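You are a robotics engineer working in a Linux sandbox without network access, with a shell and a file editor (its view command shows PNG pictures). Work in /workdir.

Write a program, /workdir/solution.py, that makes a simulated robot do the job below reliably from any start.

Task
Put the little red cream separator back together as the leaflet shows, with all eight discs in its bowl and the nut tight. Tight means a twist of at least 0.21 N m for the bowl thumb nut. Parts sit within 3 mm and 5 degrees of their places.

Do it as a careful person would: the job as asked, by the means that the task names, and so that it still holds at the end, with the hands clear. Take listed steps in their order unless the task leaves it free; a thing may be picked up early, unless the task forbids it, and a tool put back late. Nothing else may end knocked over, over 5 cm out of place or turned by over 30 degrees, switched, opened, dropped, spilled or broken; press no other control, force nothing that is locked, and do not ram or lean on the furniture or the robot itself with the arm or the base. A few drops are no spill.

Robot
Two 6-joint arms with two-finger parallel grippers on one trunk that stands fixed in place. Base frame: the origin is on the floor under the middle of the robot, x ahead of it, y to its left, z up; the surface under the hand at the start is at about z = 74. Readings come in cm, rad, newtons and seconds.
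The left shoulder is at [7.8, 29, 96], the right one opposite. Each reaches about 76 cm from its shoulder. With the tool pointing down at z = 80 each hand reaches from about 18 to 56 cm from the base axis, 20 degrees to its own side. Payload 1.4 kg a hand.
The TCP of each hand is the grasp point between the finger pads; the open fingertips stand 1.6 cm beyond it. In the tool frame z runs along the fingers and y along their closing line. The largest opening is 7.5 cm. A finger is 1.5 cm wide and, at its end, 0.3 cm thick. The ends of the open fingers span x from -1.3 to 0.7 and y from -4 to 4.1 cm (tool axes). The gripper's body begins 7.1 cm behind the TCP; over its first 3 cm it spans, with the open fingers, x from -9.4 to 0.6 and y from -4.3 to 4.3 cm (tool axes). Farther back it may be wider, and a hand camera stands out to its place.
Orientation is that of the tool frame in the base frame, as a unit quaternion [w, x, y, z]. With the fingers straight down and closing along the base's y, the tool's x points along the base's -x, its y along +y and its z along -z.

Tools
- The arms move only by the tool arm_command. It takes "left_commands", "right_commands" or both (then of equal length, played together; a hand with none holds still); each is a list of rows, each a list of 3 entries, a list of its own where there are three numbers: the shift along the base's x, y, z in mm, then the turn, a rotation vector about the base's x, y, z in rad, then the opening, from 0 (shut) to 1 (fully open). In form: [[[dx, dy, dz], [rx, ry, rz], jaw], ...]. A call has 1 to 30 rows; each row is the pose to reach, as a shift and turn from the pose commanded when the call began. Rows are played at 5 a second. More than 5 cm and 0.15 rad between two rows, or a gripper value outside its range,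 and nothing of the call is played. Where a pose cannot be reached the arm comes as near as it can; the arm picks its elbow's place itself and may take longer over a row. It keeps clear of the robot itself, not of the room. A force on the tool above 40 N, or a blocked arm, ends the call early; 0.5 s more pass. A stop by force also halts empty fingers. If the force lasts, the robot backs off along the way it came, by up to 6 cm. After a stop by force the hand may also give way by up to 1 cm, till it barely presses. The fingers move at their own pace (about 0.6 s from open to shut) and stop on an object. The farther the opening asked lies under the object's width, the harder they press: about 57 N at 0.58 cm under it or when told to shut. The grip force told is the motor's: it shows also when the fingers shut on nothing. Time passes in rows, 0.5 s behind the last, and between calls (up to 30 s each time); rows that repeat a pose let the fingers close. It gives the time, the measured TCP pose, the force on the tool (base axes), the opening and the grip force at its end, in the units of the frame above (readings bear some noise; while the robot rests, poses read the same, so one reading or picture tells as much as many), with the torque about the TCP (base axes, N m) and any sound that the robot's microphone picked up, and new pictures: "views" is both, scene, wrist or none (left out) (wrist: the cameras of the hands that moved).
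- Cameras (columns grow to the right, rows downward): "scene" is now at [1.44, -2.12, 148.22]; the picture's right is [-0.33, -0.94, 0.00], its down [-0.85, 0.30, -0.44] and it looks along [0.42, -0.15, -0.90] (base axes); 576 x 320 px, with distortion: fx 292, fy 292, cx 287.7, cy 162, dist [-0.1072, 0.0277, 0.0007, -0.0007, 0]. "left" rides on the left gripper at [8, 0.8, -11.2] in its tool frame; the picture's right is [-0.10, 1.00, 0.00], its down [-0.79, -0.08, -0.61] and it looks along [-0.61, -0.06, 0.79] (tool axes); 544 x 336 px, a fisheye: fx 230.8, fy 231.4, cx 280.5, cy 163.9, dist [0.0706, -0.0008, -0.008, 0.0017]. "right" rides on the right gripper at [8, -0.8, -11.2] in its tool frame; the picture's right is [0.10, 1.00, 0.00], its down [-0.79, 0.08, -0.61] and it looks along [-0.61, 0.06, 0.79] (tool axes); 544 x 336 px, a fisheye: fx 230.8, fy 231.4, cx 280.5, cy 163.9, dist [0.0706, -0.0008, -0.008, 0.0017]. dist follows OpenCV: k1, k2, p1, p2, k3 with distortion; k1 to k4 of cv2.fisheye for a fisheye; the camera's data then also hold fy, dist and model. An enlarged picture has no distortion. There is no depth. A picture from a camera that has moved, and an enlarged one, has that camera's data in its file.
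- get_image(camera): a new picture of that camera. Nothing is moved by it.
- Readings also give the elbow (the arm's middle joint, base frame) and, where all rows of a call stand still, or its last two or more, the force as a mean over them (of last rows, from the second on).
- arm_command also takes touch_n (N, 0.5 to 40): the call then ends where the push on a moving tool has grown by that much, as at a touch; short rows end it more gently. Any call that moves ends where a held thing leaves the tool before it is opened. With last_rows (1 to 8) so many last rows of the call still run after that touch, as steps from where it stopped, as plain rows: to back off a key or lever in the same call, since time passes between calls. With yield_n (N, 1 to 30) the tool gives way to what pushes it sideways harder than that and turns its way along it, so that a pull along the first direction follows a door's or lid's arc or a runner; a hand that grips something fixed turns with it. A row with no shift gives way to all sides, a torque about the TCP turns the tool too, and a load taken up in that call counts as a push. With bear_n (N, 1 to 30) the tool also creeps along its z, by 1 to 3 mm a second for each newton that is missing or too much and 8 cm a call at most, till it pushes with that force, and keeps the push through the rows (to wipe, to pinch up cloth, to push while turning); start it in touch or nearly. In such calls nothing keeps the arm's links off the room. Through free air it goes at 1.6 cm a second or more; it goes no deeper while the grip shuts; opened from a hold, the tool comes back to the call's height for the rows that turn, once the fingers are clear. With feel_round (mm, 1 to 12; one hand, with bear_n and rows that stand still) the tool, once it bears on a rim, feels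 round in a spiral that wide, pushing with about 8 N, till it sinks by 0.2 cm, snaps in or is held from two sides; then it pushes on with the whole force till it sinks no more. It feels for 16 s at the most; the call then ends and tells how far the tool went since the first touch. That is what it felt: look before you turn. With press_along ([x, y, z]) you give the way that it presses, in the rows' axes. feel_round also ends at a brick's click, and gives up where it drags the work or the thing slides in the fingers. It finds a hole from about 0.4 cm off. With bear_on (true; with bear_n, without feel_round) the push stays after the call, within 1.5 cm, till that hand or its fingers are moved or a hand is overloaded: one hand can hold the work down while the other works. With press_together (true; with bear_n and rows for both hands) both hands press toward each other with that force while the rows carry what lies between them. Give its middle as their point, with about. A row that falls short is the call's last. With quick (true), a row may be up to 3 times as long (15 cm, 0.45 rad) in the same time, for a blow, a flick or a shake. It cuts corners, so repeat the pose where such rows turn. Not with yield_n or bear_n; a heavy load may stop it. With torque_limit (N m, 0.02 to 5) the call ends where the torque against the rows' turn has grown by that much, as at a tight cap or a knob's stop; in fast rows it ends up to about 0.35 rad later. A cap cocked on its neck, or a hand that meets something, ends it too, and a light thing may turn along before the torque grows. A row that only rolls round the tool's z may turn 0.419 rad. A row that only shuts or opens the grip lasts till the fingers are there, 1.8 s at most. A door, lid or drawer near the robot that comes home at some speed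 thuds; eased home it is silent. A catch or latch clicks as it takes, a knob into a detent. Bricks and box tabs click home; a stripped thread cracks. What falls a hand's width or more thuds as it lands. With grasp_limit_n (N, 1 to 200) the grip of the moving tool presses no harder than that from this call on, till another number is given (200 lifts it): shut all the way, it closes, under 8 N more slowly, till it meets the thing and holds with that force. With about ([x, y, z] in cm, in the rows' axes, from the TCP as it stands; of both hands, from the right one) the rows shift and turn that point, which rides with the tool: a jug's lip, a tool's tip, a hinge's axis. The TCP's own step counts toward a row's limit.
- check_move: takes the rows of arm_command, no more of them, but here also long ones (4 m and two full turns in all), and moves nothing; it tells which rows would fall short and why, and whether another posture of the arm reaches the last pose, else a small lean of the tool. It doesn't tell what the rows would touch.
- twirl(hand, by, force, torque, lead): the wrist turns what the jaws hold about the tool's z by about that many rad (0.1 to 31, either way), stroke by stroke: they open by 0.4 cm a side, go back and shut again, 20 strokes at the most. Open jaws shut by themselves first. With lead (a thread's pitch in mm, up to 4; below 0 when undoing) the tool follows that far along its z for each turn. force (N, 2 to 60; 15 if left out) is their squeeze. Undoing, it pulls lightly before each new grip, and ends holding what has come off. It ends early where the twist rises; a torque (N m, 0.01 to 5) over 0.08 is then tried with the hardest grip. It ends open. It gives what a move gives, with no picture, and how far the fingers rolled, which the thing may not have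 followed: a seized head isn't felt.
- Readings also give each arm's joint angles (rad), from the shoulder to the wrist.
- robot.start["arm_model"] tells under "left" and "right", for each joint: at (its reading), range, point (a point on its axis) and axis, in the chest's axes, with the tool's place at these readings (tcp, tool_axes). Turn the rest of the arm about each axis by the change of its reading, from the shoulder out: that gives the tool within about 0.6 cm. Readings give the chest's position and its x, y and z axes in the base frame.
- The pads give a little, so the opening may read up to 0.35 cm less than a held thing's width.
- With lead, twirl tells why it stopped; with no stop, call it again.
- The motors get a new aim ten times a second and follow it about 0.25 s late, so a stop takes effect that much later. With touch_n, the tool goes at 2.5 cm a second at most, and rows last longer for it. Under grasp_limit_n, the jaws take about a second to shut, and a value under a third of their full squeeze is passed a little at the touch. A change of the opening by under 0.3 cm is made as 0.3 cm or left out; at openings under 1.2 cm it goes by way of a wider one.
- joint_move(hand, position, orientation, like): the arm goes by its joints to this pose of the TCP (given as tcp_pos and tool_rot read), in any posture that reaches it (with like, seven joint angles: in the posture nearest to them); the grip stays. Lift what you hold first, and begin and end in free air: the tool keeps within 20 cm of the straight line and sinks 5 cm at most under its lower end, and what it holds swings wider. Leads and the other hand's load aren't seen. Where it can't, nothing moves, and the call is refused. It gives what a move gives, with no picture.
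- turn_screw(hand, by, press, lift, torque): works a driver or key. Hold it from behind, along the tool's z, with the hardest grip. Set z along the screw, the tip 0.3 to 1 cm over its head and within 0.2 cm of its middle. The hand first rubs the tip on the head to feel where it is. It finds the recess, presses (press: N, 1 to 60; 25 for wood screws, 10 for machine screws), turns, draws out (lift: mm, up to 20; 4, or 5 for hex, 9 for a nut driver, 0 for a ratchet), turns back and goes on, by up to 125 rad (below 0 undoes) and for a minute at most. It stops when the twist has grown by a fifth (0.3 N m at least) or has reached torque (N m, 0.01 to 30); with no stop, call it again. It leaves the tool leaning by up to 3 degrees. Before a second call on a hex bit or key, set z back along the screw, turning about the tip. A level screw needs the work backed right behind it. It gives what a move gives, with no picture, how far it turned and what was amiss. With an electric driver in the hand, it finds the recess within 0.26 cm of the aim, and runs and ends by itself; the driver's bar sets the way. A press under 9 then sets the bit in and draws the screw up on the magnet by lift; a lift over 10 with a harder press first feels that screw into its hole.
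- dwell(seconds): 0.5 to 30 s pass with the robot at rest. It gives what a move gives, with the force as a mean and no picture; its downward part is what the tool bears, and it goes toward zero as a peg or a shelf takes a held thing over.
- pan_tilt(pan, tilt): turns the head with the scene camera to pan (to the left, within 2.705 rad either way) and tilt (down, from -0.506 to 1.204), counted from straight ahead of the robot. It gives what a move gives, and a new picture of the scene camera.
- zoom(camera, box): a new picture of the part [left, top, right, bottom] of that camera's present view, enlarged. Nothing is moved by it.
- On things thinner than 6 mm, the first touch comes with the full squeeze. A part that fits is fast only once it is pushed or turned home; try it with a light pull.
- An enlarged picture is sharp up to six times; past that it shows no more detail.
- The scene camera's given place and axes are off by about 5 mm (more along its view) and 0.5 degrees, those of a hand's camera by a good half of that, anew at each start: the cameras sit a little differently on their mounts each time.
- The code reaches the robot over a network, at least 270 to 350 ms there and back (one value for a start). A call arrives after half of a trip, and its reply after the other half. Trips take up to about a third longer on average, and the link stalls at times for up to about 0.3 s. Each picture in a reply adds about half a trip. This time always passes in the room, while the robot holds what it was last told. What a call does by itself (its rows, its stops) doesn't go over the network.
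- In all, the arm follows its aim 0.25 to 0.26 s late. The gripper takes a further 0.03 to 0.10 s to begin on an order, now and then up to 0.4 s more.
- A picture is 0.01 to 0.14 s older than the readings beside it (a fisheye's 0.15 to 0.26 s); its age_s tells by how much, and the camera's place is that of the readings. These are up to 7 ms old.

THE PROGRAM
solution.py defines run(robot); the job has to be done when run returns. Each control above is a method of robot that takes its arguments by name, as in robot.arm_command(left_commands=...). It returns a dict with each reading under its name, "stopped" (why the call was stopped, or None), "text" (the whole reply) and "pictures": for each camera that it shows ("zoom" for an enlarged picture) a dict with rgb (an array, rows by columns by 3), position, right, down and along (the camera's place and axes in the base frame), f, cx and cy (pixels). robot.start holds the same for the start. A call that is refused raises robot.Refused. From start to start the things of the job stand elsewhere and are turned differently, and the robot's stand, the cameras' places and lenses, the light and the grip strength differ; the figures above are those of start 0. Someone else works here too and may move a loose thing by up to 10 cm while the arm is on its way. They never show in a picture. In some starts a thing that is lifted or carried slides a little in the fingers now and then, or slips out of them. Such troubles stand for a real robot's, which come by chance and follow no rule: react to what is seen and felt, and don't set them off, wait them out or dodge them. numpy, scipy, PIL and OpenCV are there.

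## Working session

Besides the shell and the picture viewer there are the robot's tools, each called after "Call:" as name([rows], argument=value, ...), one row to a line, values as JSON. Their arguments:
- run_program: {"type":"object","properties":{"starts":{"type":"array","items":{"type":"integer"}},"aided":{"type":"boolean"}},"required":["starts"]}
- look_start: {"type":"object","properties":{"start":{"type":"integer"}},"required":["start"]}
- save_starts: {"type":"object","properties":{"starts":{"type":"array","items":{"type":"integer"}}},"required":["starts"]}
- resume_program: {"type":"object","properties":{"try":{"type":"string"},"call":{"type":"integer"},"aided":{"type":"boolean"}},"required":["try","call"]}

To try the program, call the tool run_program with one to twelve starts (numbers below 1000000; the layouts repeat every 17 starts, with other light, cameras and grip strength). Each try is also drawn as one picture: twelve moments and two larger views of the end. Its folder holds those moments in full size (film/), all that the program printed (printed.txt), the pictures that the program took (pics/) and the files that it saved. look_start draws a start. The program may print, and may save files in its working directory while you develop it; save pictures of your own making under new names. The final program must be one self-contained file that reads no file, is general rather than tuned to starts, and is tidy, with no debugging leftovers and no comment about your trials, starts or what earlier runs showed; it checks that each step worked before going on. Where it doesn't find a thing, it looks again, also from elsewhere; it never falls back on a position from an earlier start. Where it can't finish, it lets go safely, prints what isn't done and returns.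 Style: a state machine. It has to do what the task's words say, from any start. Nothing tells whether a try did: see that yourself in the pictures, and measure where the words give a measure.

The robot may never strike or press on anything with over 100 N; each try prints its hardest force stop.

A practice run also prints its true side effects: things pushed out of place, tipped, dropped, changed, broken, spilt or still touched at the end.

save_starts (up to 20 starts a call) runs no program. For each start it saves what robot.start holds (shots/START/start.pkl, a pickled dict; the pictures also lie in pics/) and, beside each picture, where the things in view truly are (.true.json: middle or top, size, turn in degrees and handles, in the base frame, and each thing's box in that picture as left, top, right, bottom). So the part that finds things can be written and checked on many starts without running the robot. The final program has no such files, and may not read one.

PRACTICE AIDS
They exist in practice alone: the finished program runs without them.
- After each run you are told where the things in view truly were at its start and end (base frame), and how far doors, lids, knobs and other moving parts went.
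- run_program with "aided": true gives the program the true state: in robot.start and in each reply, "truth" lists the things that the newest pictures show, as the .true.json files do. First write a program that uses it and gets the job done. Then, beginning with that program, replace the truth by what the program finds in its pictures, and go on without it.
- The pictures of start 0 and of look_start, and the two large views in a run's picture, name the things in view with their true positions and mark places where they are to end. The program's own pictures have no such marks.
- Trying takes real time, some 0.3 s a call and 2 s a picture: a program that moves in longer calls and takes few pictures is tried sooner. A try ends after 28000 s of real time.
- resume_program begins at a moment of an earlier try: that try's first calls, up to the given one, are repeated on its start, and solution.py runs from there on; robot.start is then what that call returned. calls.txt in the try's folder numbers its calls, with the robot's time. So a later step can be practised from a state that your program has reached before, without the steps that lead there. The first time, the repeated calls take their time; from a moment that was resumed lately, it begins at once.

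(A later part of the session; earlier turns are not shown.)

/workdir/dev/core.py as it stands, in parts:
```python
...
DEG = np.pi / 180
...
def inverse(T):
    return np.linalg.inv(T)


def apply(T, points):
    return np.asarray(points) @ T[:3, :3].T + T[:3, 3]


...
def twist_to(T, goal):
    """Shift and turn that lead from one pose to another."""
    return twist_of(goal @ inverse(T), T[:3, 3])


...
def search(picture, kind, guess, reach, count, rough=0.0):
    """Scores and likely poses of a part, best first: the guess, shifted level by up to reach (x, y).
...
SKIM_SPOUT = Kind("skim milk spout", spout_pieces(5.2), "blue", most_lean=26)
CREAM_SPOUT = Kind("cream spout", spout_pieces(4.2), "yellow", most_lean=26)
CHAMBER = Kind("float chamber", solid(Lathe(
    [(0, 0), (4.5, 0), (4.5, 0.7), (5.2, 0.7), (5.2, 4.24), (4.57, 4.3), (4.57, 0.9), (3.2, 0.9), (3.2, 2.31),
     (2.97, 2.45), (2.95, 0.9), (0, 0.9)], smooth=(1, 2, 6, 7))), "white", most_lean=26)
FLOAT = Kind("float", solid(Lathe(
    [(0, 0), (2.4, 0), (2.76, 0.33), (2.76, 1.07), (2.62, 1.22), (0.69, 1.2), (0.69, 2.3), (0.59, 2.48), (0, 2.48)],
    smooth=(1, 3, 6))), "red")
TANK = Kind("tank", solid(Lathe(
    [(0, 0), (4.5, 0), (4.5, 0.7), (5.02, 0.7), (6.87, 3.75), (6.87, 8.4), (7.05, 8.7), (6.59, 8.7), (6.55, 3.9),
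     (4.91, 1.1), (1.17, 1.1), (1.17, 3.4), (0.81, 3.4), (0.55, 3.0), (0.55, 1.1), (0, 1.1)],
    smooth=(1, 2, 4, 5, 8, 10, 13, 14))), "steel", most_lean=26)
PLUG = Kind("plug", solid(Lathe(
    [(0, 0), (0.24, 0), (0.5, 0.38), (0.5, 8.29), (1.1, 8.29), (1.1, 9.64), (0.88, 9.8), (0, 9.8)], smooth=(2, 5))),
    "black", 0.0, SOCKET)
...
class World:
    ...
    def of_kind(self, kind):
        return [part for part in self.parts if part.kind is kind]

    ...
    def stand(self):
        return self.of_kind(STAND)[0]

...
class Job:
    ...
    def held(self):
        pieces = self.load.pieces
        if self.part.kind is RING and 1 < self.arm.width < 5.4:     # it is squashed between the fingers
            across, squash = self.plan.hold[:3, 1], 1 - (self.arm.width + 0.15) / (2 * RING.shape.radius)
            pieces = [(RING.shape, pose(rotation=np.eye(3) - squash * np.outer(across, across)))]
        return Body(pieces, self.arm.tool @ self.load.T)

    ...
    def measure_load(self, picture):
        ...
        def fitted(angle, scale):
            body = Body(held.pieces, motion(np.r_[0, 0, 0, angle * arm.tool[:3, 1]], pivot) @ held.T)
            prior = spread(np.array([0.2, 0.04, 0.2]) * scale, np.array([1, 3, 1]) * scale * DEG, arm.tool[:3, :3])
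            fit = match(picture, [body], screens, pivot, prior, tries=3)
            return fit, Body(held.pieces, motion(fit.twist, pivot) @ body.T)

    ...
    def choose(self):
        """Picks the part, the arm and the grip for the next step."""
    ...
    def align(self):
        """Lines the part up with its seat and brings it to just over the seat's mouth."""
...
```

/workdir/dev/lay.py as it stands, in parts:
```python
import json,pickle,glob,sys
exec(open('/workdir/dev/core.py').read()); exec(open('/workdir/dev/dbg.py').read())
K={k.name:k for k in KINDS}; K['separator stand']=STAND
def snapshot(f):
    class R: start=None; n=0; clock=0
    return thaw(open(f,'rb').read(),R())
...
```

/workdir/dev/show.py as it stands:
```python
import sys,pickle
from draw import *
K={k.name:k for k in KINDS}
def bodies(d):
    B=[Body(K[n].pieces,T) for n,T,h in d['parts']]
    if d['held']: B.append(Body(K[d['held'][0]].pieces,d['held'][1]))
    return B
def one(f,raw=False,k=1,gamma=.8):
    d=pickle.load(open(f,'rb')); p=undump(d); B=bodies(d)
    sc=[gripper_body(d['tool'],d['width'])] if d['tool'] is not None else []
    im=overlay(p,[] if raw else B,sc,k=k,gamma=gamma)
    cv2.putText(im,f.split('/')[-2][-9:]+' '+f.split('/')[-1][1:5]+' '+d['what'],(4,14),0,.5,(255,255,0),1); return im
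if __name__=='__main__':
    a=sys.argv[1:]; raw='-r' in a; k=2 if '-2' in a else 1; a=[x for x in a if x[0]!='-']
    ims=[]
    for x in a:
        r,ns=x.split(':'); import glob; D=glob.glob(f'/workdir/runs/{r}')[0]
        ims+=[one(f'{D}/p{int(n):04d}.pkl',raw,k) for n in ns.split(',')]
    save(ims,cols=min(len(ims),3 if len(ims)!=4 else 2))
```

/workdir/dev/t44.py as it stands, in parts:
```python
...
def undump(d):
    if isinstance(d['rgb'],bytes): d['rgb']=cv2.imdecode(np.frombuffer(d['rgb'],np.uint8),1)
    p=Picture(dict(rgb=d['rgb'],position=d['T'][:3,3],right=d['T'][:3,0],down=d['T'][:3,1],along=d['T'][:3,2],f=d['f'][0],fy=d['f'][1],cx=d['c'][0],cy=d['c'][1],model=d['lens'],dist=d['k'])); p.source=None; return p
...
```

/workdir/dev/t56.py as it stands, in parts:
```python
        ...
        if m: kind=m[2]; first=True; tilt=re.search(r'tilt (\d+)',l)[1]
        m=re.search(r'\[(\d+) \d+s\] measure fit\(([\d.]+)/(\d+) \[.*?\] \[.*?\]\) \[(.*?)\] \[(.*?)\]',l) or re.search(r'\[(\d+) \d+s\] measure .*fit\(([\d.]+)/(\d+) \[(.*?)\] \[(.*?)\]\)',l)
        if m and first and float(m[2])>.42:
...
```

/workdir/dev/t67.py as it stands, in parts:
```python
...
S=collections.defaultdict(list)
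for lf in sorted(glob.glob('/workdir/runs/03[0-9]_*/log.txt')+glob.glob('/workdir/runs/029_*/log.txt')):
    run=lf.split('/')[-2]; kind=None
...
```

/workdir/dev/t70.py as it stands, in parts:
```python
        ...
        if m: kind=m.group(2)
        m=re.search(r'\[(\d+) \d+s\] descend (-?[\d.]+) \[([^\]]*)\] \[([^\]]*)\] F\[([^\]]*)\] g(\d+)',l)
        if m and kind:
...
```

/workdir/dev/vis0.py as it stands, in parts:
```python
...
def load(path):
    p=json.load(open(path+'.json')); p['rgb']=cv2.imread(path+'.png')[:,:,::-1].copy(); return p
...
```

```bash
cd /workdir/dev; python3 t80.py 14 | cut -c1-150; python3 show.py 037_start109:433,437
```

```text
029_start34 r 0.3 t10 h-2 [ 40.7 -14.9  91.8] open [ 0.14 -0.01  0.41] w 1.43 rise [-0.19  0.  ] | .00 [-0.01 0.04 -0.01] [ 0.1 -0.1 0.1] T[-1.05 -3.1
029_start35 r 1.9 t30 h-3 [49.6 -6.7 91.1] open [-0.01 -0.03  0.  ] w 1.48 rise [0.17 0.01] | .00 [0.07 0.05 0.03] [-0.1 -0.2 -0.3] T[-1.65 -2.73 -0.0
029_start36 r 0.3 t15 h-1 [ 44.7 -15.1  92.1] open [ 0.01 -0.04 -0.03] w 1.44 rise [-0.06 -0.13] | .00 [ 0.02 0.07 -0. ] [ 0.1 -0.2 0.1] T[-0.68 -3.56
029_start38 r 0.5 t15 h1 [ 45.7 -15.1  91.6] open [-0.01 -0.02  0.01] w 1.46 rise [0.15 0.15] | .00 [-0. 0.02 -0.02] [ 0.2 -0.2 -0.4] T[-1.25 -2.81 -0
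029_start41 r 0.4 t10 h1 [ 45.8 -24.5  92.1] open [-0.02 -0.02  0.02] w 1.43 rise [-0.06 -0.01] | .00 [-0.01 -0. -0.02] [ 0.1 -0. -0.1] T[-2.1 -2.71 0
029_start42 r 0.4 t15 h-0 [ 40.4 -19.9  91.5] open [ 0.18 -0.06  0.49] w 1.44 rise [-0.15 -0.07] | .00 [0.03 0.05 0.01] [-0. -0.1 -0.5] T[-2.15 -3.53 
029_start43 r 0.4 t10 h-2 [ 40.8 -24.8  91.7] open [ 0.03 -0.07 -0.02] w 1.46 rise [0.12 0.02] | .00 [ 0.04 -0.02 -0. ] [-0. 0. -0.3] T[-1.12 -1.22 0.
029_start47 r 0.3 t15 h2 [45.2 -9.9 92.2] open [-0.03 -0.05 -0.14] w 1.49 rise [0.03 0.  ] | .00 [-0.04 -0.01 -0.03] [-0. 0.1 -0.4] T[-1.69 -2.37 0.01
029_start50 r 0.6 t20 h-3 [50.6 -9.4 92.4] open [0.01 0.05 0.06] w 1.43 rise [0.24 0.01] | .00 [ 0. -0.07 -0.06] [ 0. -0.2 0. ] T[-0.6 -2.16 0.01] t0 
032_start69 r 1.9 t30 h-1 [49.8 -6.6 91.4] open [-0.02  0.07  0.04] w 1.44 rise [0.21 0.11] | .00 [0.05 0.07 0.01] [-0.2 0.1 -0.7]
032_start70 r 0.3 t15 h3 [ 44.8 -15.2  92.1] open [ 0.   -0.07 -0.01] w 1.51 rise [-0.04 -0.01] | .00 [ 0.02 -0.02 -0.02] [ 0.1 -0.4 -0.3]
032_start71 r 0.4 t10 h-0 [ 39.7 -22.3  91.8] open [ 0.01  0.01 -0.02] w 1.43 rise [-0.03  0.04] | .00 [ 0.03 0.09 -0.02] [ 0.2 -0. -0.2]
032_start74 r 0.4 t15 h1 [ 46.  -24.7  92. ] open [ 0.03 -0.04 -0.09] w 1.52 rise [ 0.05 -0.01] | .00 [ 0.06 0.01 -0.01] [-0. -0.3 -0. ]
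032_start75 r 0.4 t10 h0 [ 45.8 -24.6  92.1] open [0.09 0.05 0.14] w 1.45 rise [0.1  0.03] | .00 [ 0.08 0.05 -0.01] [0.1 0. 0.1]
032_start76 r 0.4 t15 h-0 [ 40.4 -19.8  91.7] open [-0.06 -0.    0.14] w 1.44 rise [0.04 0.06] | .00 [ 0.05 0.04 -0. ] [ 0. -0.2 -0.5]
032_start79 r 1.2 t25 h-0 [49.7 -5.1 92.1] open [-0.03 -0.1   0.01] w 1.46 rise [ 0.15 -0.01] | .00 [ 0.05 0.07 -0.03] [ 0.1 -0.4 -0.2]
032_start81 r 0.3 t15 h2 [45.2 -9.8 91.8] open [ 0.   -0.02 -0.03] w 1.43 rise [ 0.01 -0.01] | .00 [ 0.03 0.03 -0.04] [ 0.2 -0.6 -0.2]
032_start82 r 0.5 t15 h1 [ 50.9 -19.8  92. ] open [ 0.01  0.06 -0.06] w 1.43 rise [0.02 0.01] | .00 [ 0.03 0.03 -0.03] [ 0. -0.3 -0.4]
032_start84 r 0.7 t20 h-4 [50.7 -9.4 92.2] open [ 0.06 -0.06  0.16] w 1.43 rise [ 0.21 -0.04] | .00 [ 0.03 0.08 -0.02] [ 0.1 -0.2 -0.7]
036_start100 r 0.5 t10 h-4 [ 45.4 -26.2  91.8] open [0.03 0.06 0.01] w 1.48 rise [0.05 0.06] |  [-0.04 -0.02 -0.03] [ 0. 0.2 -0.1]
036_start101 r 0.7 t20 h-5 [50.5 -9.3 92.2] open [-0.07  0.06  0.01] w 1.46 rise [0.25 0.03] |  [ 0.05 0.04 -0.01] [ 0. -0.1 -0.4]
036_start85 r 0.3 t10 h-5 [ 40.6 -14.7  91.7] open [ 0.1  -0.05  0.3 ] w 1.46 rise [-0.05  0.02] |  [-0.01 0.07 -0.03] [ 0.1 -0.1 -0.4]
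036_start86 r 1.9 t30 h-5 [49.6 -6.7 91.2] open [-0.02 -0.03  0.  ] w 1.49 rise [ 0.19 -0.06] |  [0.04 0.08 0.02] [0. 0. 0.]
036_start88 r 0.4 t10 h1 [ 39.9 -22.3  91.7] open [-0.   -0.05 -0.02] w 1.42 rise [ 0.23 -0.09] |  [ 0.08 -0.01 -0.03] [ 0.2 -0.2 0.2]
036_start89 r 0.5 t15 h2 [ 45.9 -15.2  91.7] open [ 0.02  0.05 -0.01] w 1.44 rise [0.18 0.13] |  [0.03 0.05 0. ] [-0. -0.2 -0.2]
036_start90 r 0.3 t15 h-3 [ 44.5 -15.5  91.9] open [-0.08  0.04  0.08] w 1.42 rise [ 0.16 -0.07] |  [ 0. 0. -0.02] [ 0. -0.1 -0.3]
036_start92 r 0.4 t10 h1 [ 45.9 -24.6  92. ] open [0.07 0.   0.22] w 1.44 rise [0.02 0.01] |  [ 0.02 0.05 -0.04] [ 0.2 -0.3 -0.1]
036_start94 r 0.4 t10 h2 [ 40.9 -24.6  91.8] open [-0.01 -0.03 -0.02] w 1.51 rise [-0.03  0.05] |  [-0. 0.08 -0.02] [ 0.1 -0.2 0.5]
036_start95 r 0.3 t10 h-1 [ 40.8 -19.4  92.1] open [-0.01  0.    0.1 ] w 1.44 rise [ 0.09 -0.11] |  [ 0.03 -0. -0.02] [ 0.1 -0.1 0.1]
036_start97 r 0.3 t10 h5 [ 41.2 -14.8  92.4] open [ 0.01 -0.29 -0.06] w 1.42 rise [ 0.01 -0.29] |  [ 0.02 0.06 -0.03] [-0.1 -0.2 0.5]
036_start99 r 0.5 t15 h3 [ 50.9 -19.6  91.9] open [ 0.01 -0.04 -0.  ] w 1.51 rise [ 0.11 -0.01] |  [0.07 0.02 0. ] [ 0. -0.2 -0.3]
037_start102 r 0.3 t10 h-3 [ 40.8 -14.8  91.7] open [ 0.14 -0.05  0.24] w 1.45 rise [-0.14 -0.1 ] |  [ 0.07 0.04 -0. ] [ 0.1 -0. -0.1]
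037_start103 r 1.9 t30 h-3 [49.5 -6.7 91.2] open [0.03 0.01 0.22] w 1.48 rise [0.25 0.03] |  [ 0.02 0.03 -0.03] [ 0.1 -0.2 -0.3]
037_start104 r 0.3 t15 h1 [ 44.8 -15.2  92.1] open [-0.03 -0.01  0.02] w 1.43 rise [ 0.16 -0.01] |  [ 0.07 -0.01 -0.01] [ 0.1 -0.2 -0.1]
037_start105 r 0.4 t10 h1 [ 39.9 -22.4  92. ] open [ 0.01  0.   -0.08] w 1.52 rise [0.03 0.11] |  [ 0.03 0.09 -0.01] [ 0.2 0.1 -0.4]
037_start108 r 0.4 t15 h0 [ 45.9 -25.   92. ] open [-0.    0.07 -0.05] w 1.51 rise [-0.05  0.02] |  [-0.03 0. -0. ] [ 0.1 -0. 1.6]
037_start109 r 0.4 t10 h2 [ 46.  -24.5  91.9] open [0.04 0.02 0.15] w 1.44 rise [0.07 0.  ] |  [ 0.09 0.05 -0.01] [ 0.1 -0.1 -0.1]
037_start110 r 0.4 t10 h0 [ 40.3 -19.8  91.8] open [ 0.01 -0.04  0.27] w 1.44 rise [-0.01 -0.05] |  [ 0.02 -0.02 0. ] [-0.1 0. -0. ]
037_start111 r 0.4 t10 h1 [ 40.7 -24.8  91.8] open [-0.01 -0.05 -0.02] w 1.51 rise [-0.07 -0.09] |  [0. 0.01 0.01] [ 0.1 -0.1 -0.1]
037_start113 r 1.1 t25 h-1 [49.8 -5.2 92.2] open [-0.01 -0.05  0.01] w 1.47 rise [0.15 0.01] |  [ 0.01 0.05 -0.01] [ 0.1 -0.2 -0.2]
037_start115 r 0.4 t15 h1 [45.2 -9.9 92. ] open [ 0.13 -0.02  0.15] w 1.44 rise [-0.15  0.1 ] |  [-0. 0.07 -0.02] [ 0.1 -0.2 0. ]
037_start116 r 0.5 t15 h3 [ 50.8 -19.7  92.1] open [ 0.03 -0.01 -0.02] w 1.5 rise [-0.02  0.12] |  [-0.07 0.05 -0.02] [-0.1 -0.1 -0.1]
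037_start118 r 0.7 t20 h-3 [50.8 -9.5 92.4] open [0.01 0.02 0.18] w 1.42 rise [0.28 0.13] |  [ 0.01 0.05 -0.02] [ 0.2 -0.3 -0.3]
```

View /workdir/dev/out/a.png

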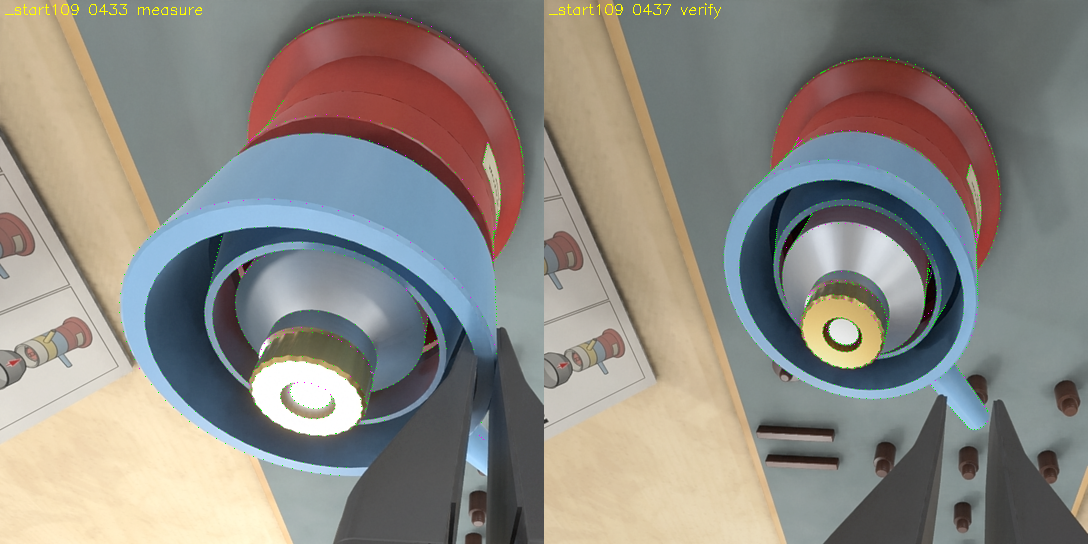

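```bash
cd /workdir/dev; cat t74.py; sed -n '/^def match/,/^def search/p' src/b_vision.py; sed -n '/def screens/,/def observe/p' src/e_world.py
```

```text
# measure_load on logged pictures, from true and from swung priors: old against new
import sys
exec(open('/workdir/dev/t44.py').read().split("CASES=")[0])
src=open('/tmp/core_old.py').read(); a=src.index('    def measure_load'); b=src.index('    def measure_held')
import textwrap; exec(textwrap.dedent(src[a:b]).replace('def measure_load','def old_load'))
def trial(run,n,swings):
    d=pickle.load(open(f'/workdir/runs/{run}/p{n:04d}.pkl','rb')); p=undump(d)
    f=[f for f in sorted(glob.glob(f'/workdir/runs/{run}/s*-a[il][mi]*.bin')) if int(f.split('/')[-1][1:5])<n][-1]
    job=snapshot(f); a=job.arm; p.source=a; a.width=d['width']; a.calibration.true_poses=lambda q,dr:d['tool'][None]
    job.note=lambda *x:None; true=inverse(d['tool'])@d['held'][1]
    if (run,n)==('036_start92',476): true=job.load.T.copy()
    out=[]
    for sw in swings:
        for fn in (old_load,Job.measure_load):
            job.load.T=motion(np.r_[0,0,0,0,sw*DEG,0],job.plan.contact)@true
            r=fn(job,p); e=angle_between(job.load.T[:3,2],true[:3,2])/DEG; out.append('%s%3.0f'%('+' if r else '-',e))
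        out.append('|')
    print(run,n,job.part.kind.name[:12].ljust(12),' '.join(out),flush=True)
C=[('036_start92',n) for n in (476,474,492,73,77,90,107,144,161)]+[('036_start86',574),('036_start86',195),('036_start85',72),('036_start85',21),('036_start85',245),('036_start95',80),('036_start95',113),('036_start94',200),('036_start100',448),('036_start101',586),('036_start101',632),('036_start88',314),('036_start88',292),('036_start88',38),('036_start99',162)]
for run,n in C[int(sys.argv[1])::2]: trial(run,n,(0,-35,35,-65))
def match(picture, bodies, screens, pivot, covariance, tries=3):
    """Fits the bodies as one rigid group to the picture.  The screens hide them and stay put."""
    prior = np.linalg.inv(covariance)
    outline = visible_outline(picture, bodies, screens)
    if len(outline[0]) < 20:
        return Fit(np.zeros(6), np.zeros((6, 6)), 0.0, 0)
    coarse = [part[::max(1, len(part) // 400)] for part in outline]
    starts = guesses(picture, outline, pivot, covariance, tries) if tries else [np.zeros(6)]
    results = [snap(picture, coarse, pivot, prior, start, (7, 5, 4, 3, 2)) for start in starts]
    twist = max(results, key=lambda r: r[2] - 0.002 * r[0] @ prior @ r[0])[0]
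    move = motion(twist, pivot)
    points, tangents = visible_outline(picture, displaced(bodies, move), screens)
    if len(points) < 20:
        return Fit(np.zeros(6), np.zeros((6, 6)), 0.0, 0)
    outline = apply(inverse(move), points), tangents @ move[:3, :3]
    twist, info, support = snap(picture, outline, pivot, prior, twist, (3, 2, 2))
    return Fit(twist, info, support, len(points))


def search(picture, kind, guess, reach, count, rough=0.0):
    def screens(self, picture, subjects):
        """What may hide the subjects in the picture."""
        def cone(body):
            way = body.middle - picture.eye
            return way, np.linalg.norm(body.points() - body.middle, axis=1).max() / np.linalg.norm(way)

        cones = [cone(subject) for subject in subjects]
        screens = [body for body in self.bodies(subjects) for way, size in [cone(body)]
                   if any(angle_between(way, other) < size + other_size for other, other_size in cones)]
        hands = [arm for arm in self.arms if arm is picture.source or arm in self.bracing]
        return screens + [gripper_body(arm.tool, arm.width) for arm in hands]

    def seen_rates(self, picture, part, pivot):
        """How errors make the part seem displaced in the picture."""
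        rates = {member: -block for member, block in picture.source.camera_rates(pivot).items()}
        return {**rates, **(part.rates(pivot) if part else {})}

    @staticmethod
    def fit_noise(picture, pivot):
        way = pivot - picture.eye
        distance = np.linalg.norm(way)
        return spread(np.array([0.001, 0.001, 0.003]) * distance, 0.3 * DEG, swing(UP, way))

    def take_in(self, picture, rates, prior, fit):
        self.belief.update(rates, prior, fit)
        picture.T = picture.source.camera

    def fit(self, picture, part, others=(), tries=2):
        """Fits a part to the picture.  Returns the rates and the prior that go with the fit, too."""
        pivot = part.middle
        rates = self.seen_rates(picture, part, pivot)
        prior = self.belief.uncertainty(rates) + self.fit_noise(picture, pivot)
        return rates, prior, match(picture, [part], self.screens(picture, [part]) + list(others), pivot, prior, tries)

    def observe(self, picture, part, others=(), tries=2):
```

```bash
cd /workdir/dev; sed -n '1,/CASES=/p' t44.py | head -40; for r in 34 35 36 38 41 42 43 47 50; do grep '^END' ../runs/029_start$r/log.txt | tr ';' '\n' | grep -i 'stand\|spout\|separator' | sed 's/END//' | sort -u | tr '\n' ';' | cut -c1-260; echo; done; cat t77.py
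```

```text
# any-pose search trial
import time
exec(open('/workdir/dev/lay.py').read())
from draw import overlay,save
import draw
def undump(d):
    if isinstance(d['rgb'],bytes): d['rgb']=cv2.imdecode(np.frombuffer(d['rgb'],np.uint8),1)
    p=Picture(dict(rgb=d['rgb'],position=d['T'][:3,3],right=d['T'][:3,0],down=d['T'][:3,1],along=d['T'][:3,2],f=d['f'][0],fy=d['f'][1],cx=d['c'][0],cy=d['c'][1],model=d['lens'],dist=d['k'])); p.source=None; return p
def truths(d):
    t=d.get('truth') or []; return sum([v if isinstance(v,list) else [v] for v in t.values()],[]) if isinstance(t,dict) else t
def case(run,n,kind):
    d=pickle.load(open(f'/workdir/runs/{run}/p{n:04d}.pkl','rb')); p=undump(d)
    f=[f for f in sorted(glob.glob(f'/workdir/runs/{run}/s*.bin')) if int(f.split('/')[-1][1:5])<n][-1]
    job=snapshot(f); w=job.world
    for b in w.fixtures+[q.holder for q in w.parts if q.holder]:
        if len(b.pieces)==1 and b.pieces[0][0].height<3.3: b.pieces=PEG
    w.doubts=[]; w.leaflet=Body(LEAFLET,w.stand.T)
    holders=w.fixtures+[q.holder for q in w.parts if q.holder]; w.fixtures=holders; w.parts=[]
    for nme,T,h in d['parts']:
        q=Part(K[nme],T); w.parts.append(q)
        if h and w.holders_at(q.position): q.holder=w.holders_at(q.position)[0]; w.fixtures.remove(q.holder)
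    tr=[x for x in truths(d) if kind.name.split()[-1] in x.get('name','') and x.get('tilt',0)>5]
    centre=np.array(tr[0]['centre'])+[.7,-.5,0] if tr else w.of_kind(kind)[0].middle if w.of_kind(kind) else job.held.middle if job.load else job.part.middle
    for q in w.of_kind(kind):
        if level_distance(q.middle,centre)<2.5 or kind.count==1: w.take_out(q)
    if d['tool'] is not None:
        job.arm=min(w.arms,key=lambda a:np.linalg.norm(inverse(d['tool'])@p.T-a.mount))
        p.source=job.arm; job.arm.width=d['width']; job.arm.take_pose(job.arm.kinematics.forward(job.arm.joints_for(d['tool'][None])[0])[0][0])
    job.centre=centre
    return d,p,job
CASES=[('029_start37',128,DISC),('029_start37',147,DISC),('029_start37',150,DISC),('029_start37',153,DISC),('029_start37',221,DISC),('029_start48',286,DISC),('029_start48',289,DISC),('029_start42',186,DISC),('029_start36',209,DIVIDER),('029_start35',529,TANK),('029_start35',533,TANK),('027_start21',287,NUT),('027_start31',354,NUT)]
 cream spout [39.5, -12.7, 89.8] t0 y-120.0; separator stand [41.0, -10.1, 79.4] t0 y-90.0; skim milk spout [39.4, -7.5, 85.8] t0 y121.0;

 cream spout [48.3, -3.3, 89.8] t0 y-120.0; separator stand [49.7, -0.7, 79.4] t0 y-89.0; skim milk spout [48.1, 1.8, 85.8] t0 y123.0;

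 cream spout [43.6, -13.1, 89.8] t0 y-120.0; cream spout [44.3, -28.6, 77.0] t0 y-90.0; separator stand [44.9, -10.5, 79.4] t0 y-90.0; separator stand [45.1, -10.6, 79.4] t0 y-90.0; skim milk spout [32.3, -28.5, 77.5] t0 y-90.0; skim milk spout [43.5, -7.9, 85

 cream spout [44.5, -12.5, 89.8] t0 y-121.0; separator stand [46.1, -10.1, 79.4] t0 y-90.0; skim milk spout [44.5, -7.4, 85.8] t0 y121.0;

 cream spout [44.5, -22.5, 89.8] t0 y-120.0; cream spout [45.5, -38.1, 77.0] t0 y-90.0; separator stand [46.0, -20.0, 79.4] t0 y-90.0; skim milk spout [33.5, -38.1, 77.5] t0 y-90.0; skim milk spout [44.4, -17.4, 85.8] t0 y123.0;

 cream spout [39.0, -17.4, 89.8] t0 y-119.0; cream spout [40.4, -32.7, 77.0] t0 y-88.0; separator stand [40.3, -14.6, 79.4] t0 y-88.0; separator stand [40.5, -14.8, 79.4] t0 y-88.0; skim milk spout [28.4, -33.1, 77.5] t0 y-88.0; skim milk spout [39.0, -12.1, 8

 cream spout [39.6, -22.6, 89.8] t0 y-121.0; separator stand [41.1, -20.0, 79.4] t0 y-90.0; skim milk spout [39.5, -17.4, 85.8] t0 y122.0;

 cream spout [43.9, -7.8, 89.8] t0 y-121.0; separator stand [45.6, -5.3, 79.4] t0 y-91.0; skim milk spout [44.0, -2.6, 85.8] t0 y120.0;

 cream spout [49.6, -7.6, 89.8] t0 y-121.0; separator stand [51.0, -5.0, 79.4] t0 y-90.0; skim milk spout [49.5, -2.4, 85.8] t0 y121.0;

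import re,glob,pickle,numpy as np
np.set_printoptions(precision=2,suppress=True,linewidth=200)
for run in sorted(glob.glob('/workdir/runs/029_start*')):
    st,R=pickle.load(open(run+'/rec.pkl','rb'))
    last={}; out=[]
    for n,name,k,r in R:
        t=r.get('truth') or []
        if isinstance(t,dict): t=sum([v if isinstance(v,list) else [v] for v in t.values()],[])
        for x in t:
            if isinstance(x,dict) and 'centre' in x: last[x['name']]=x
    S=np.array(last['separator stand']['centre'])
    for nm in ('skim milk spout','cream spout','float chamber','float','milk tank','tank stopper'):
        if nm in last:
            x=last[nm]; c=np.array(x['centre'])[:2]
            if 'spout' in nm: c=c-3.03*np.array([np.cos(np.radians(x['yaw'])),np.sin(np.radians(x['yaw']))])
            out.append('%s %s%s'%(nm[:9],(c-S[:2]).round(2),' y%s'%x['yaw'] if 'spout' in nm else ''))
    print(run[-7:],S[:2],last['separator stand']['yaw'],' '.join(out))
```

```bash
cd /workdir/dev; cat > t81.py <<'EOF'
# in-hand yaw of the spouts: replay with other priors, against what verify found
import sys,re,textwrap
exec(open('/workdir/dev/t44.py').read().split("CASES=")[0])
src=open('/workdir/dev/core.py').read(); a=src.index('    def measure_load'); b=src.index('    def measure_held')
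body=textwrap.dedent(src[a:b]); FN=[]
for i,(s,t) in enumerate([('[0.2, 0.04, 0.2]','[1, 3, 1]'),('[0.07, 0.04, 0.2]','[1, 3, 3]'),('[0.1, 0.04, 0.2]','[1, 3, 5]')]):
    exec(body.replace('def measure_load','def f%d'%i).replace('[0.2, 0.04, 0.2]',s).replace('[1, 3, 1]',t)); FN.append(globals()['f%d'%i])
runs=sorted(glob.glob('/workdir/runs/03[67]_*')+glob.glob('/workdir/runs/029_*')+glob.glob('/workdir/runs/032_start7[15]'))
for run in runs[int(sys.argv[1])::2]:
    L=open(run+'/log.txt').read().split('\n')
    for step in map(int,sys.argv[2:]):
        i=[k for k,l in enumerate(L) if l.startswith('== step %d '%step)]
        if not i: continue
        seg=L[i[-1]:]; seg=seg[:next((k for k,l in enumerate(seg) if ' verify ' in l),0)+1]
        ns=[int(re.search(r'\[(\d+) ',l)[1]) for l in seg if '] measure' in l]
        if not ns: continue
        v=float(re.findall(r'\[([^\]]*)\]',seg[-1].split('verify')[1])[1].split()[2])
        f=[f for f in sorted(glob.glob(f'{run}/s*-align.bin')) if int(f.split('/')[-1][1:5])<ns[0]][-1]
        out=[]
        try:
            for fn in FN:
                job=snapshot(f); a=job.arm; sup=[]; job.note=lambda *x:sup.append(x[2].support)
                for n in ns:
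                    d=pickle.load(open(f'{run}/p{n:04d}.pkl','rb')); p=undump(d); p.source=a; a.width=d['width']; a.calibration.true_poses=lambda q,dr:d['tool'][None]
                    fn(job,p)
                tw=twist_to(d['held'][1],job.held.T); out.append('%5.1f (%.2f %.2f %.2f)'%(v-tw[5]/DEG,np.linalg.norm(tw[:3]),np.linalg.norm(tw[3:5])/DEG,sup[-1]))
        except Exception as e: out.append(repr(e)[:80])
        print(run[-12:],step,'verify %4.1f'%v,'| left:',' '.join(out),flush=True)
EOF
cp /workdir/solution.py /tmp/solution_v13.py; export OMP_NUM_THREADS=1; (python3 t81.py 0 13 14 > /tmp/a0.txt 2>&1 & python3 t81.py 1 13 14 > /tmp/a1.txt 2>&1; wait); cat /tmp/a0.txt /tmp/a1.txt | sort -k2,2 -k1,1
```

```text
/029_start34 13 verify  0.2 | left:   0.2 (0.00 0.00 0.80)   0.2 (0.00 0.00 0.80)   0.2 (0.00 0.01 0.80)
/029_start35 13 verify  0.9 | left:   0.9 (0.01 0.06 0.63)   0.3 (0.03 0.46 0.64)   0.2 (0.04 0.51 0.64)
/029_start36 13 verify  0.1 | left:   0.1 (0.00 0.00 0.73)   0.1 (0.00 0.01 0.73)   0.1 (0.00 0.02 0.73)
/029_start38 13 verify  0.5 | left:   0.5 (0.00 0.00 0.76)   0.5 (0.00 0.01 0.76)   0.5 (0.00 0.01 0.76)
/029_start41 13 verify  3.0 | left:   3.0 (0.00 0.00 0.80)   0.3 (0.00 0.03 0.81)   0.2 (0.00 0.03 0.81)
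/029_start42 13 verify -3.5 | left:  -3.5 (0.00 0.00 0.65)   0.2 (0.02 0.11 0.75)   0.3 (0.02 0.14 0.75)
/029_start43 13 verify  1.4 | left:   1.4 (0.00 0.00 0.82)  -0.2 (0.00 0.04 0.84)  -0.2 (0.00 0.04 0.84)
/029_start47 13 verify  0.3 | left:   0.3 (0.00 0.00 0.75)   0.3 (0.00 0.02 0.75)   0.4 (0.00 0.03 0.75)
/029_start50 13 verify  0.3 | left:   0.3 (0.00 0.01 0.68)   0.2 (0.01 0.06 0.67)   0.3 (0.00 0.01 0.68)
/032_start71 13 verify  3.3 | left:   3.3 (0.00 0.00 0.84)   0.0 (0.00 0.01 0.84)   0.0 (0.00 0.01 0.84)
/032_start75 13 verify  2.2 | left:   2.2 (0.00 0.00 0.85)  -0.2 (0.00 0.01 0.85)  -0.4 (0.00 0.01 0.85)
/036_start85 13 verify  0.1 | left:   0.1 (0.00 0.00 0.71)   0.2 (0.01 0.06 0.72)   0.1 (0.00 0.03 0.72)
/036_start86 13 verify -0.0 | left:  -0.0 (0.00 0.00 0.65)  -0.2 (0.01 0.08 0.65)  -0.2 (0.01 0.09 0.65)
/036_start88 13 verify  2.1 | left:   2.1 (0.00 0.00 0.82)  -1.0 (0.00 0.01 0.81)  -1.2 (0.00 0.01 0.81)
/036_start89 13 verify  0.3 | left:   0.3 (0.00 0.00 0.70)   0.3 (0.00 0.01 0.70)   0.3 (0.00 0.01 0.70)
/036_start90 13 verify  0.0 | left:   0.0 (0.00 0.00 0.75)  -0.0 (0.00 0.00 0.75)   0.0 (0.00 0.01 0.75)
/036_start92 13 verify  0.4 | left:   0.4 (0.00 0.01 0.74)  -1.4 (0.00 0.01 0.74)  -1.5 (0.00 0.01 0.74)
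/036_start94 13 verify  1.8 | left:   1.8 (0.00 0.00 0.78)  -1.2 (0.00 0.03 0.79)  -1.4 (0.00 0.02 0.79)
/036_start95 13 verify  0.4 | left:   0.4 (0.00 0.00 0.74)   0.4 (0.00 0.05 0.74)   0.4 (0.00 0.05 0.74)
/036_start97 13 verify  0.3 | left:   0.3 (0.00 0.00 0.71)   0.3 (0.00 0.02 0.70)   0.3 (0.00 0.02 0.71)
/036_start99 13 verify  0.2 | left:   0.2 (0.00 0.01 0.73)   0.1 (0.00 0.04 0.73)   0.2 (0.00 0.03 0.73)
036_start100 13 verify  0.1 | left:   0.1 (0.00 0.00 0.76)  -0.5 (0.00 0.01 0.76)  -0.6 (0.00 0.01 0.76)
036_start101 13 verify  0.3 | left:   0.3 (0.00 0.00 0.74)   0.3 (0.00 0.03 0.73)   0.3 (0.00 0.01 0.74)
037_start102 13 verify  0.4 | left:   0.4 (0.00 0.00 0.79)   0.4 (0.00 0.01 0.79)   0.4 (0.00 0.01 0.79)
037_start103 13 verify  1.3 | left:   1.3 (0.00 0.00 0.67)   0.7 (0.01 0.18 0.70)   0.4 (0.02 0.25 0.70)
037_start104 13 verify  0.2 | left:   0.2 (0.00 0.00 0.75)   0.2 (0.00 0.04 0.75)   0.3 (0.00 0.05 0.75)
037_start105 13 verify  2.7 | left:   2.7 (0.00 0.00 0.76)   0.2 (0.00 0.02 0.77)  -0.1 (0.00 0.02 0.77)
037_start108 13 verify  0.0 | left:  -0.0 (0.00 0.00 0.81)  -1.5 (0.00 0.02 0.81)  -1.7 (0.00 0.02 0.81)
037_start109 13 verify  3.3 | left:   3.3 (0.00 0.00 0.81)  -0.0 (0.00 0.01 0.82)  -0.0 (0.00 0.01 0.82)
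037_start110 13 verify  0.4 | left:   0.4 (0.00 0.00 0.84)   0.4 (0.00 0.00 0.84)   0.4 (0.00 0.00 0.84)
037_start111 13 verify  1.1 | left:   1.1 (0.00 0.01 0.83)  -1.1 (0.00 0.02 0.84)  -1.3 (0.00 0.02 0.84)
037_start113 13 verify  0.3 | left:   0.3 (0.00 0.01 0.71)   0.2 (0.01 0.07 0.71)   0.2 (0.01 0.04 0.71)
037_start115 13 verify  0.2 | left:   0.2 (0.00 0.00 0.66)   0.2 (0.01 0.07 0.66)   0.3 (0.01 0.06 0.66)
037_start116 13 verify  0.4 | left:   0.4 (0.00 0.00 0.75)   0.4 (0.00 0.02 0.75)   0.4 (0.00 0.01 0.75)
037_start118 13 verify  0.2 | left:   0.2 (0.00 0.02 0.69)   0.1 (0.00 0.11 0.69)   0.2 (0.00 0.03 0.69)
/029_start34 14 verify  0.1 | left:   0.1 (0.00 0.00 0.85)   0.1 (0.00 0.01 0.85)   0.1 (0.00 0.01 0.85)
/029_start35 14 verify -0.3 | left:  -0.3 (0.00 0.01 0.68)  -0.3 (0.00 0.01 0.68)  -0.4 (0.00 0.01 0.68)
/029_start36 14 verify  0.1 | left:   0.1 (0.00 0.00 0.73)   0.1 (0.00 0.00 0.73)   0.1 (0.00 0.01 0.73)
/029_start38 14 verify -0.4 | left:  -0.4 (0.00 0.00 0.78)  -0.4 (0.00 0.00 0.79)  -0.4 (0.00 0.00 0.78)
/029_start41 14 verify -0.1 | left:  -0.1 (0.00 0.00 0.81)  -0.1 (0.00 0.01 0.81)  -0.1 (0.00 0.00 0.81)
/029_start42 14 verify -0.5 | left:  -0.5 (0.00 0.00 0.73)  -0.5 (0.00 0.00 0.73)  -0.5 (0.00 0.00 0.73)
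/029_start43 14 verify -0.3 | left:  -0.3 (0.00 0.00 0.86)  -0.3 (0.00 0.00 0.86)  -0.3 (0.00 0.00 0.86)
/029_start47 14 verify -0.4 | left:  -0.4 (0.00 0.00 0.80)  -0.4 (0.00 0.00 0.80)  -0.4 (0.00 0.00 0.80)
/029_start50 14 verify  0.0 | left:  -0.0 (0.00 0.00 0.71)   0.0 (0.00 0.00 0.71)   0.0 (0.00 0.01 0.71)
/032_start71 14 verify -0.2 | left:  -0.2 (0.00 0.00 0.84)  -0.2 (0.00 0.00 0.84)  -0.2 (0.00 0.00 0.84)
/032_start75 14 verify  0.1 | left:   0.1 (0.00 0.00 0.86)   0.1 (0.00 0.00 0.85)   0.1 (0.00 0.00 0.85)
/036_start85 14 verify -0.4 | left:  -0.4 (0.00 0.00 0.74)  -0.4 (0.00 0.00 0.74)  -0.4 (0.00 0.00 0.75)
/036_start86 14 verify  0.0 | left:  -0.0 (0.00 0.00 0.62)  -0.2 (0.04 0.09 0.64)  -0.2 (0.04 0.09 0.64)
/036_start88 14 verify  0.2 | left:   0.2 (0.00 0.00 0.80)   0.2 (0.00 0.00 0.80)   0.2 (0.00 0.00 0.80)
/036_start89 14 verify -0.2 | left:  -0.2 (0.00 0.00 0.77)  -0.2 (0.00 0.00 0.76)  -0.2 (0.00 0.00 0.76)
/036_start90 14 verify -0.3 | left:  -0.3 (0.00 0.00 0.74)  -0.3 (0.00 0.01 0.74)  -0.3 (0.00 0.00 0.74)
/036_start92 14 verify -0.1 | left:  -0.1 (0.00 0.00 0.72)  -0.1 (0.00 0.01 0.72)  -0.1 (0.00 0.01 0.72)
/036_start94 14 verify  0.5 | left:   0.5 (0.00 0.00 0.79)   0.5 (0.00 0.01 0.79)   0.5 (0.00 0.01 0.79)
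/036_start95 14 verify  0.1 | left:   0.1 (0.00 0.00 0.80)   0.1 (0.00 0.00 0.80)   0.1 (0.00 0.00 0.80)
/036_start97 14 verify  0.5 | left:   0.5 (0.00 0.00 0.74)   0.5 (0.01 0.11 0.74)   0.5 (0.00 0.02 0.74)
/036_start99 14 verify -0.3 | left:  -0.3 (0.00 0.00 0.72)  -0.3 (0.00 0.01 0.72)  -0.3 (0.00 0.01 0.72)
036_start100 14 verify -0.1 | left:  -0.1 (0.00 0.00 0.79)  -0.1 (0.00 0.00 0.79)  -0.1 (0.00 0.00 0.79)
036_start101 14 verify -0.4 | left:  -0.4 (0.00 0.00 0.78)  -0.4 (0.00 0.00 0.78)  -0.4 (0.00 0.00 0.78)
037_start102 14 verify -0.1 | left:  -0.1 (0.00 0.00 0.84)  -0.1 (0.00 0.01 0.84)  -0.1 (0.00 0.01 0.84)
037_start103 14 verify -0.3 | left:  -0.3 (0.00 0.00 0.73)  -0.3 (0.00 0.01 0.73)  -0.3 (0.00 0.01 0.73)
037_start104 14 verify -0.1 | left:  -0.1 (0.00 0.00 0.75)  -0.1 (0.00 0.01 0.75)  -0.1 (0.00 0.01 0.75)
037_start105 14 verify -0.4 | left:  -0.4 (0.00 0.00 0.77)  -0.4 (0.00 0.01 0.77)  -0.4 (0.00 0.01 0.77)
037_start108 14 verify  1.6 | left:   1.6 (0.00 0.00 0.81)   1.6 (0.00 0.00 0.81)   1.6 (0.00 0.00 0.82)
037_start109 14 verify -0.1 | left:  -0.1 (0.00 0.00 0.82)  -0.1 (0.00 0.01 0.82)  -0.1 (0.00 0.01 0.82)
037_start110 14 verify -0.0 | left:   0.0 (0.00 0.00 0.86)   0.0 (0.00 0.01 0.86)   0.0 (0.00 0.00 0.86)
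037_start111 14 verify -0.1 | left:  -0.1 (0.00 0.00 0.86)  -0.1 (0.00 0.00 0.87)  -0.1 (0.00 0.00 0.87)
037_start113 14 verify -0.2 | left:  -0.2 (0.00 0.00 0.73)  -0.2 (0.00 0.00 0.73)  -0.2 (0.00 0.01 0.73)
037_start115 14 verify  0.0 | left:   0.0 (0.00 0.01 0.72)   0.0 (0.00 0.03 0.72)   0.0 (0.00 0.02 0.72)
037_start116 14 verify -0.1 | left:  -0.1 (0.00 0.00 0.75)  -0.1 (0.00 0.02 0.75)  -0.1 (0.00 0.02 0.75)
037_start118 14 verify -0.3 | left:  -0.3 (0.00 0.00 0.75)  -0.3 (0.00 0.00 0.75)  -0.3 (0.00 0.00 0.75)
```

```bash
cd /workdir/dev; ls ../runs/037_start109 | grep -v '^[ps]0'; cat ../runs/037_start109/printed.txt | head; cat > t82.py <<'EOF'
import sys,re
exec(open('/workdir/dev/t44.py').read().split("CASES=")[0])
for run in sorted(sum([glob.glob('/workdir/runs/'+a+'_*') for a in sys.argv[1:]],[])):
    f=sorted(glob.glob(run+'/s*_19-choose.bin'))
    if not f: continue
    job=snapshot(f[-1]); w=job.world; S=inverse(w.stand.T); out=[]
    for k in (SKIM_SPOUT,CREAM_SPOUT,CHAMBER,FLOAT,TANK,PLUG):
        p=w.of_kind(k)[0]; o=w.stand.T[:3,:3]@(apply(S,p.position)*[1,1,0]); out.append('%s %5.2f %5.2f (%.2f)'%(k.name[:5],o[0],o[1],np.hypot(*o[:2])))
    print(run[-8:],' '.join(out),'lean %.1f'%(w.stand.lean/DEG))
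EOF
python3 t82.py 036 037; cat x3.py | head -30; grep -l "13" x*.py
```

```text
calls.txt
film
film.png
log.txt
pics
printed.txt
rec.pkl
solution.py
done | step 19 setbacks 0 real 5033 s
start100 skim  -0.05  0.03 (0.06) cream -0.11  0.02 (0.12) float -0.08 -0.00 (0.08) float -0.15  0.21 (0.25) tank -0.32 -0.07 (0.33) plug -0.25 -0.05 (0.26) lean 0.1
start101 skim  -0.03  0.04 (0.05) cream  0.03  0.07 (0.08) float  0.04  0.10 (0.11) float  0.02  0.25 (0.25) tank -0.15 -0.17 (0.22) plug -0.12 -0.13 (0.17) lean 0.1
_start85 skim   0.02 -0.01 (0.02) cream  0.05  0.09 (0.10) float  0.06  0.17 (0.18) float -0.03  0.31 (0.31) tank -0.08  0.16 (0.18) plug -0.07  0.16 (0.18) lean 0.3
_start86 skim   0.04 -0.01 (0.04) cream  0.12  0.09 (0.15) float  0.18  0.21 (0.28) float  0.22  0.34 (0.41) tank -0.09  0.14 (0.17) plug -0.08  0.16 (0.18) lean 0.4
_start88 skim   0.05 -0.03 (0.06) cream  0.14 -0.05 (0.15) float  0.12 -0.11 (0.16) float  0.10 -0.11 (0.15) tank -0.11 -0.16 (0.20) plug -0.08 -0.09 (0.12) lean 0.2
_start89 skim  -0.01  0.04 (0.05) cream  0.03  0.08 (0.08) float  0.09  0.15 (0.17) float  0.11  0.23 (0.25) tank -0.02  0.02 (0.03) plug -0.03  0.03 (0.05) lean 0.1
_start90 skim  -0.05  0.06 (0.08) cream -0.05  0.07 (0.09) float -0.06  0.17 (0.18) float -0.17  0.35 (0.39) tank -0.28  0.06 (0.29) plug -0.27  0.11 (0.29) lean 0.1
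_start92 skim   0.02 -0.03 (0.03) cream  0.05  0.04 (0.07) float  0.10  0.05 (0.11) float  0.16  0.07 (0.17) tank -0.16  0.10 (0.19) plug -0.14  0.16 (0.21) lean 0.1
_start94 skim  -0.01  0.02 (0.02) cream -0.00  0.12 (0.12) float -0.01  0.23 (0.23) float  0.04  0.27 (0.27) tank -0.22  0.22 (0.31) plug -0.26  0.25 (0.36) lean 0.1
_start95 skim   0.05  0.02 (0.06) cream  0.09  0.00 (0.09) float  0.09  0.04 (0.10) float  0.06  0.10 (0.12) tank -0.10  0.02 (0.10) plug -0.10 -0.02 (0.10) lean 0.3
_start97 skim  -0.00  0.02 (0.02) cream  0.05  0.08 (0.10) float  0.00  0.15 (0.15) float -0.05  0.24 (0.24) tank -0.20  0.04 (0.20) plug -0.15  0.06 (0.16) lean 0.2
_start99 skim  -0.04  0.03 (0.05) cream  0.04  0.04 (0.06) float  0.07  0.14 (0.16) float  0.04  0.10 (0.11) tank -0.12  0.07 (0.14) plug -0.13  0.07 (0.15) lean 0.2
start102 skim  -0.02  0.01 (0.03) cream  0.08  0.05 (0.09) float  0.12  0.11 (0.16) float  0.07  0.03 (0.07) tank -0.02 -0.05 (0.05) plug  0.06 -0.04 (0.07) lean 0.1
start103 skim  -0.12 -0.01 (0.12) cream -0.09  0.04 (0.10) float -0.10  0.14 (0.18) float -0.17  0.27 (0.32) tank -0.24  0.03 (0.24) plug -0.25  0.05 (0.25) lean 0.1
start104 skim  -0.04 -0.08 (0.09) cream  0.07 -0.10 (0.12) float  0.11 -0.03 (0.11) float  0.24 -0.13 (0.27) tank -0.06 -0.13 (0.15) plug -0.10 -0.18 (0.20) lean 0.1
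start105 skim   0.04 -0.03 (0.05) cream  0.09  0.06 (0.10) float  0.12  0.12 (0.17) float  0.16 -0.05 (0.16) tank -0.05 -0.00 (0.05) plug -0.07  0.05 (0.09) lean 0.2
start108 skim   0.03 -0.05 (0.06) cream -0.00 -0.05 (0.05) float -0.01 -0.02 (0.02) float -0.02 -0.03 (0.04) tank -0.23  0.02 (0.23) plug -0.21  0.06 (0.22) lean 0.0
start109 skim  -0.00  0.01 (0.01) cream  0.10  0.05 (0.11) float  0.11  0.11 (0.15) float  0.03  0.16 (0.17) tank -0.12  0.10 (0.16) plug -0.11  0.13 (0.17) lean 0.1
start110 skim   0.07  0.04 (0.08) cream  0.09  0.01 (0.09) float  0.10  0.16 (0.19) float  0.07  0.21 (0.22) tank -0.18 -0.02 (0.18) plug -0.20  0.02 (0.20) lean 0.1
start111 skim  -0.05 -0.05 (0.08) cream -0.05 -0.06 (0.08) float -0.12 -0.09 (0.15) float -0.02 -0.22 (0.23) tank -0.31 -0.20 (0.37) plug -0.31 -0.17 (0.35) lean 0.0
start113 skim   0.00  0.01 (0.01) cream  0.01  0.06 (0.06) float -0.04  0.13 (0.14) float -0.01  0.21 (0.21) tank -0.18  0.03 (0.18) plug -0.16  0.10 (0.19) lean 0.3
start115 skim  -0.07 -0.02 (0.07) cream -0.02  0.06 (0.06) float  0.05  0.18 (0.19) float  0.00  0.33 (0.33) tank -0.18  0.16 (0.24) plug -0.17  0.13 (0.21) lean 0.2
start116 skim  -0.04 -0.04 (0.06) cream -0.13 -0.01 (0.13) float -0.16  0.04 (0.16) float -0.13  0.08 (0.15) tank -0.35 -0.05 (0.35) plug -0.34 -0.12 (0.36) lean 0.2
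start118 skim  -0.03 -0.02 (0.03) cream -0.02  0.02 (0.03) float -0.14  0.03 (0.15) float -0.10  0.10 (0.14) tank -0.38 -0.09 (0.39) plug -0.40 -0.07 (0.41) lean 0.1
def HOOK(job,state):
    a=job.arm; K=a.kinematics
    a.move([(raised(a.tool,4.5),True,1.0)],free=False)
    out=unit((a.read[:3,3]-a.turret)*[1,1,0]); side=np.cross(UP,out)
    def go(v,rows=1):
        T=a.commanded; a.play([pose(np.array(v)*(k+1)/rows)@T for k in range(rows)])
    def hold(n=2):
        for _ in range(n): go((0,0,0))
    hold(2)
    for v in (-1,-1,-1,1,1,1): go(UP*v,2); hold(2)
    job.arm.take_readings(job.robot.dwell(seconds=2))
    for v in [-.15]*12+[.15]*12: go(UP*v)
    for v in [.1]*8+[-.1]*12: go(out*v)
    for v in [.1]*6+[-.1]*8: go(side*v)
    for v in (-1,-1,-1,1,1,1): go(UP*v,6); hold(1)
    return None
x11.py
x12.py
x3p.py
x4.py
x5.py
x7.py
```

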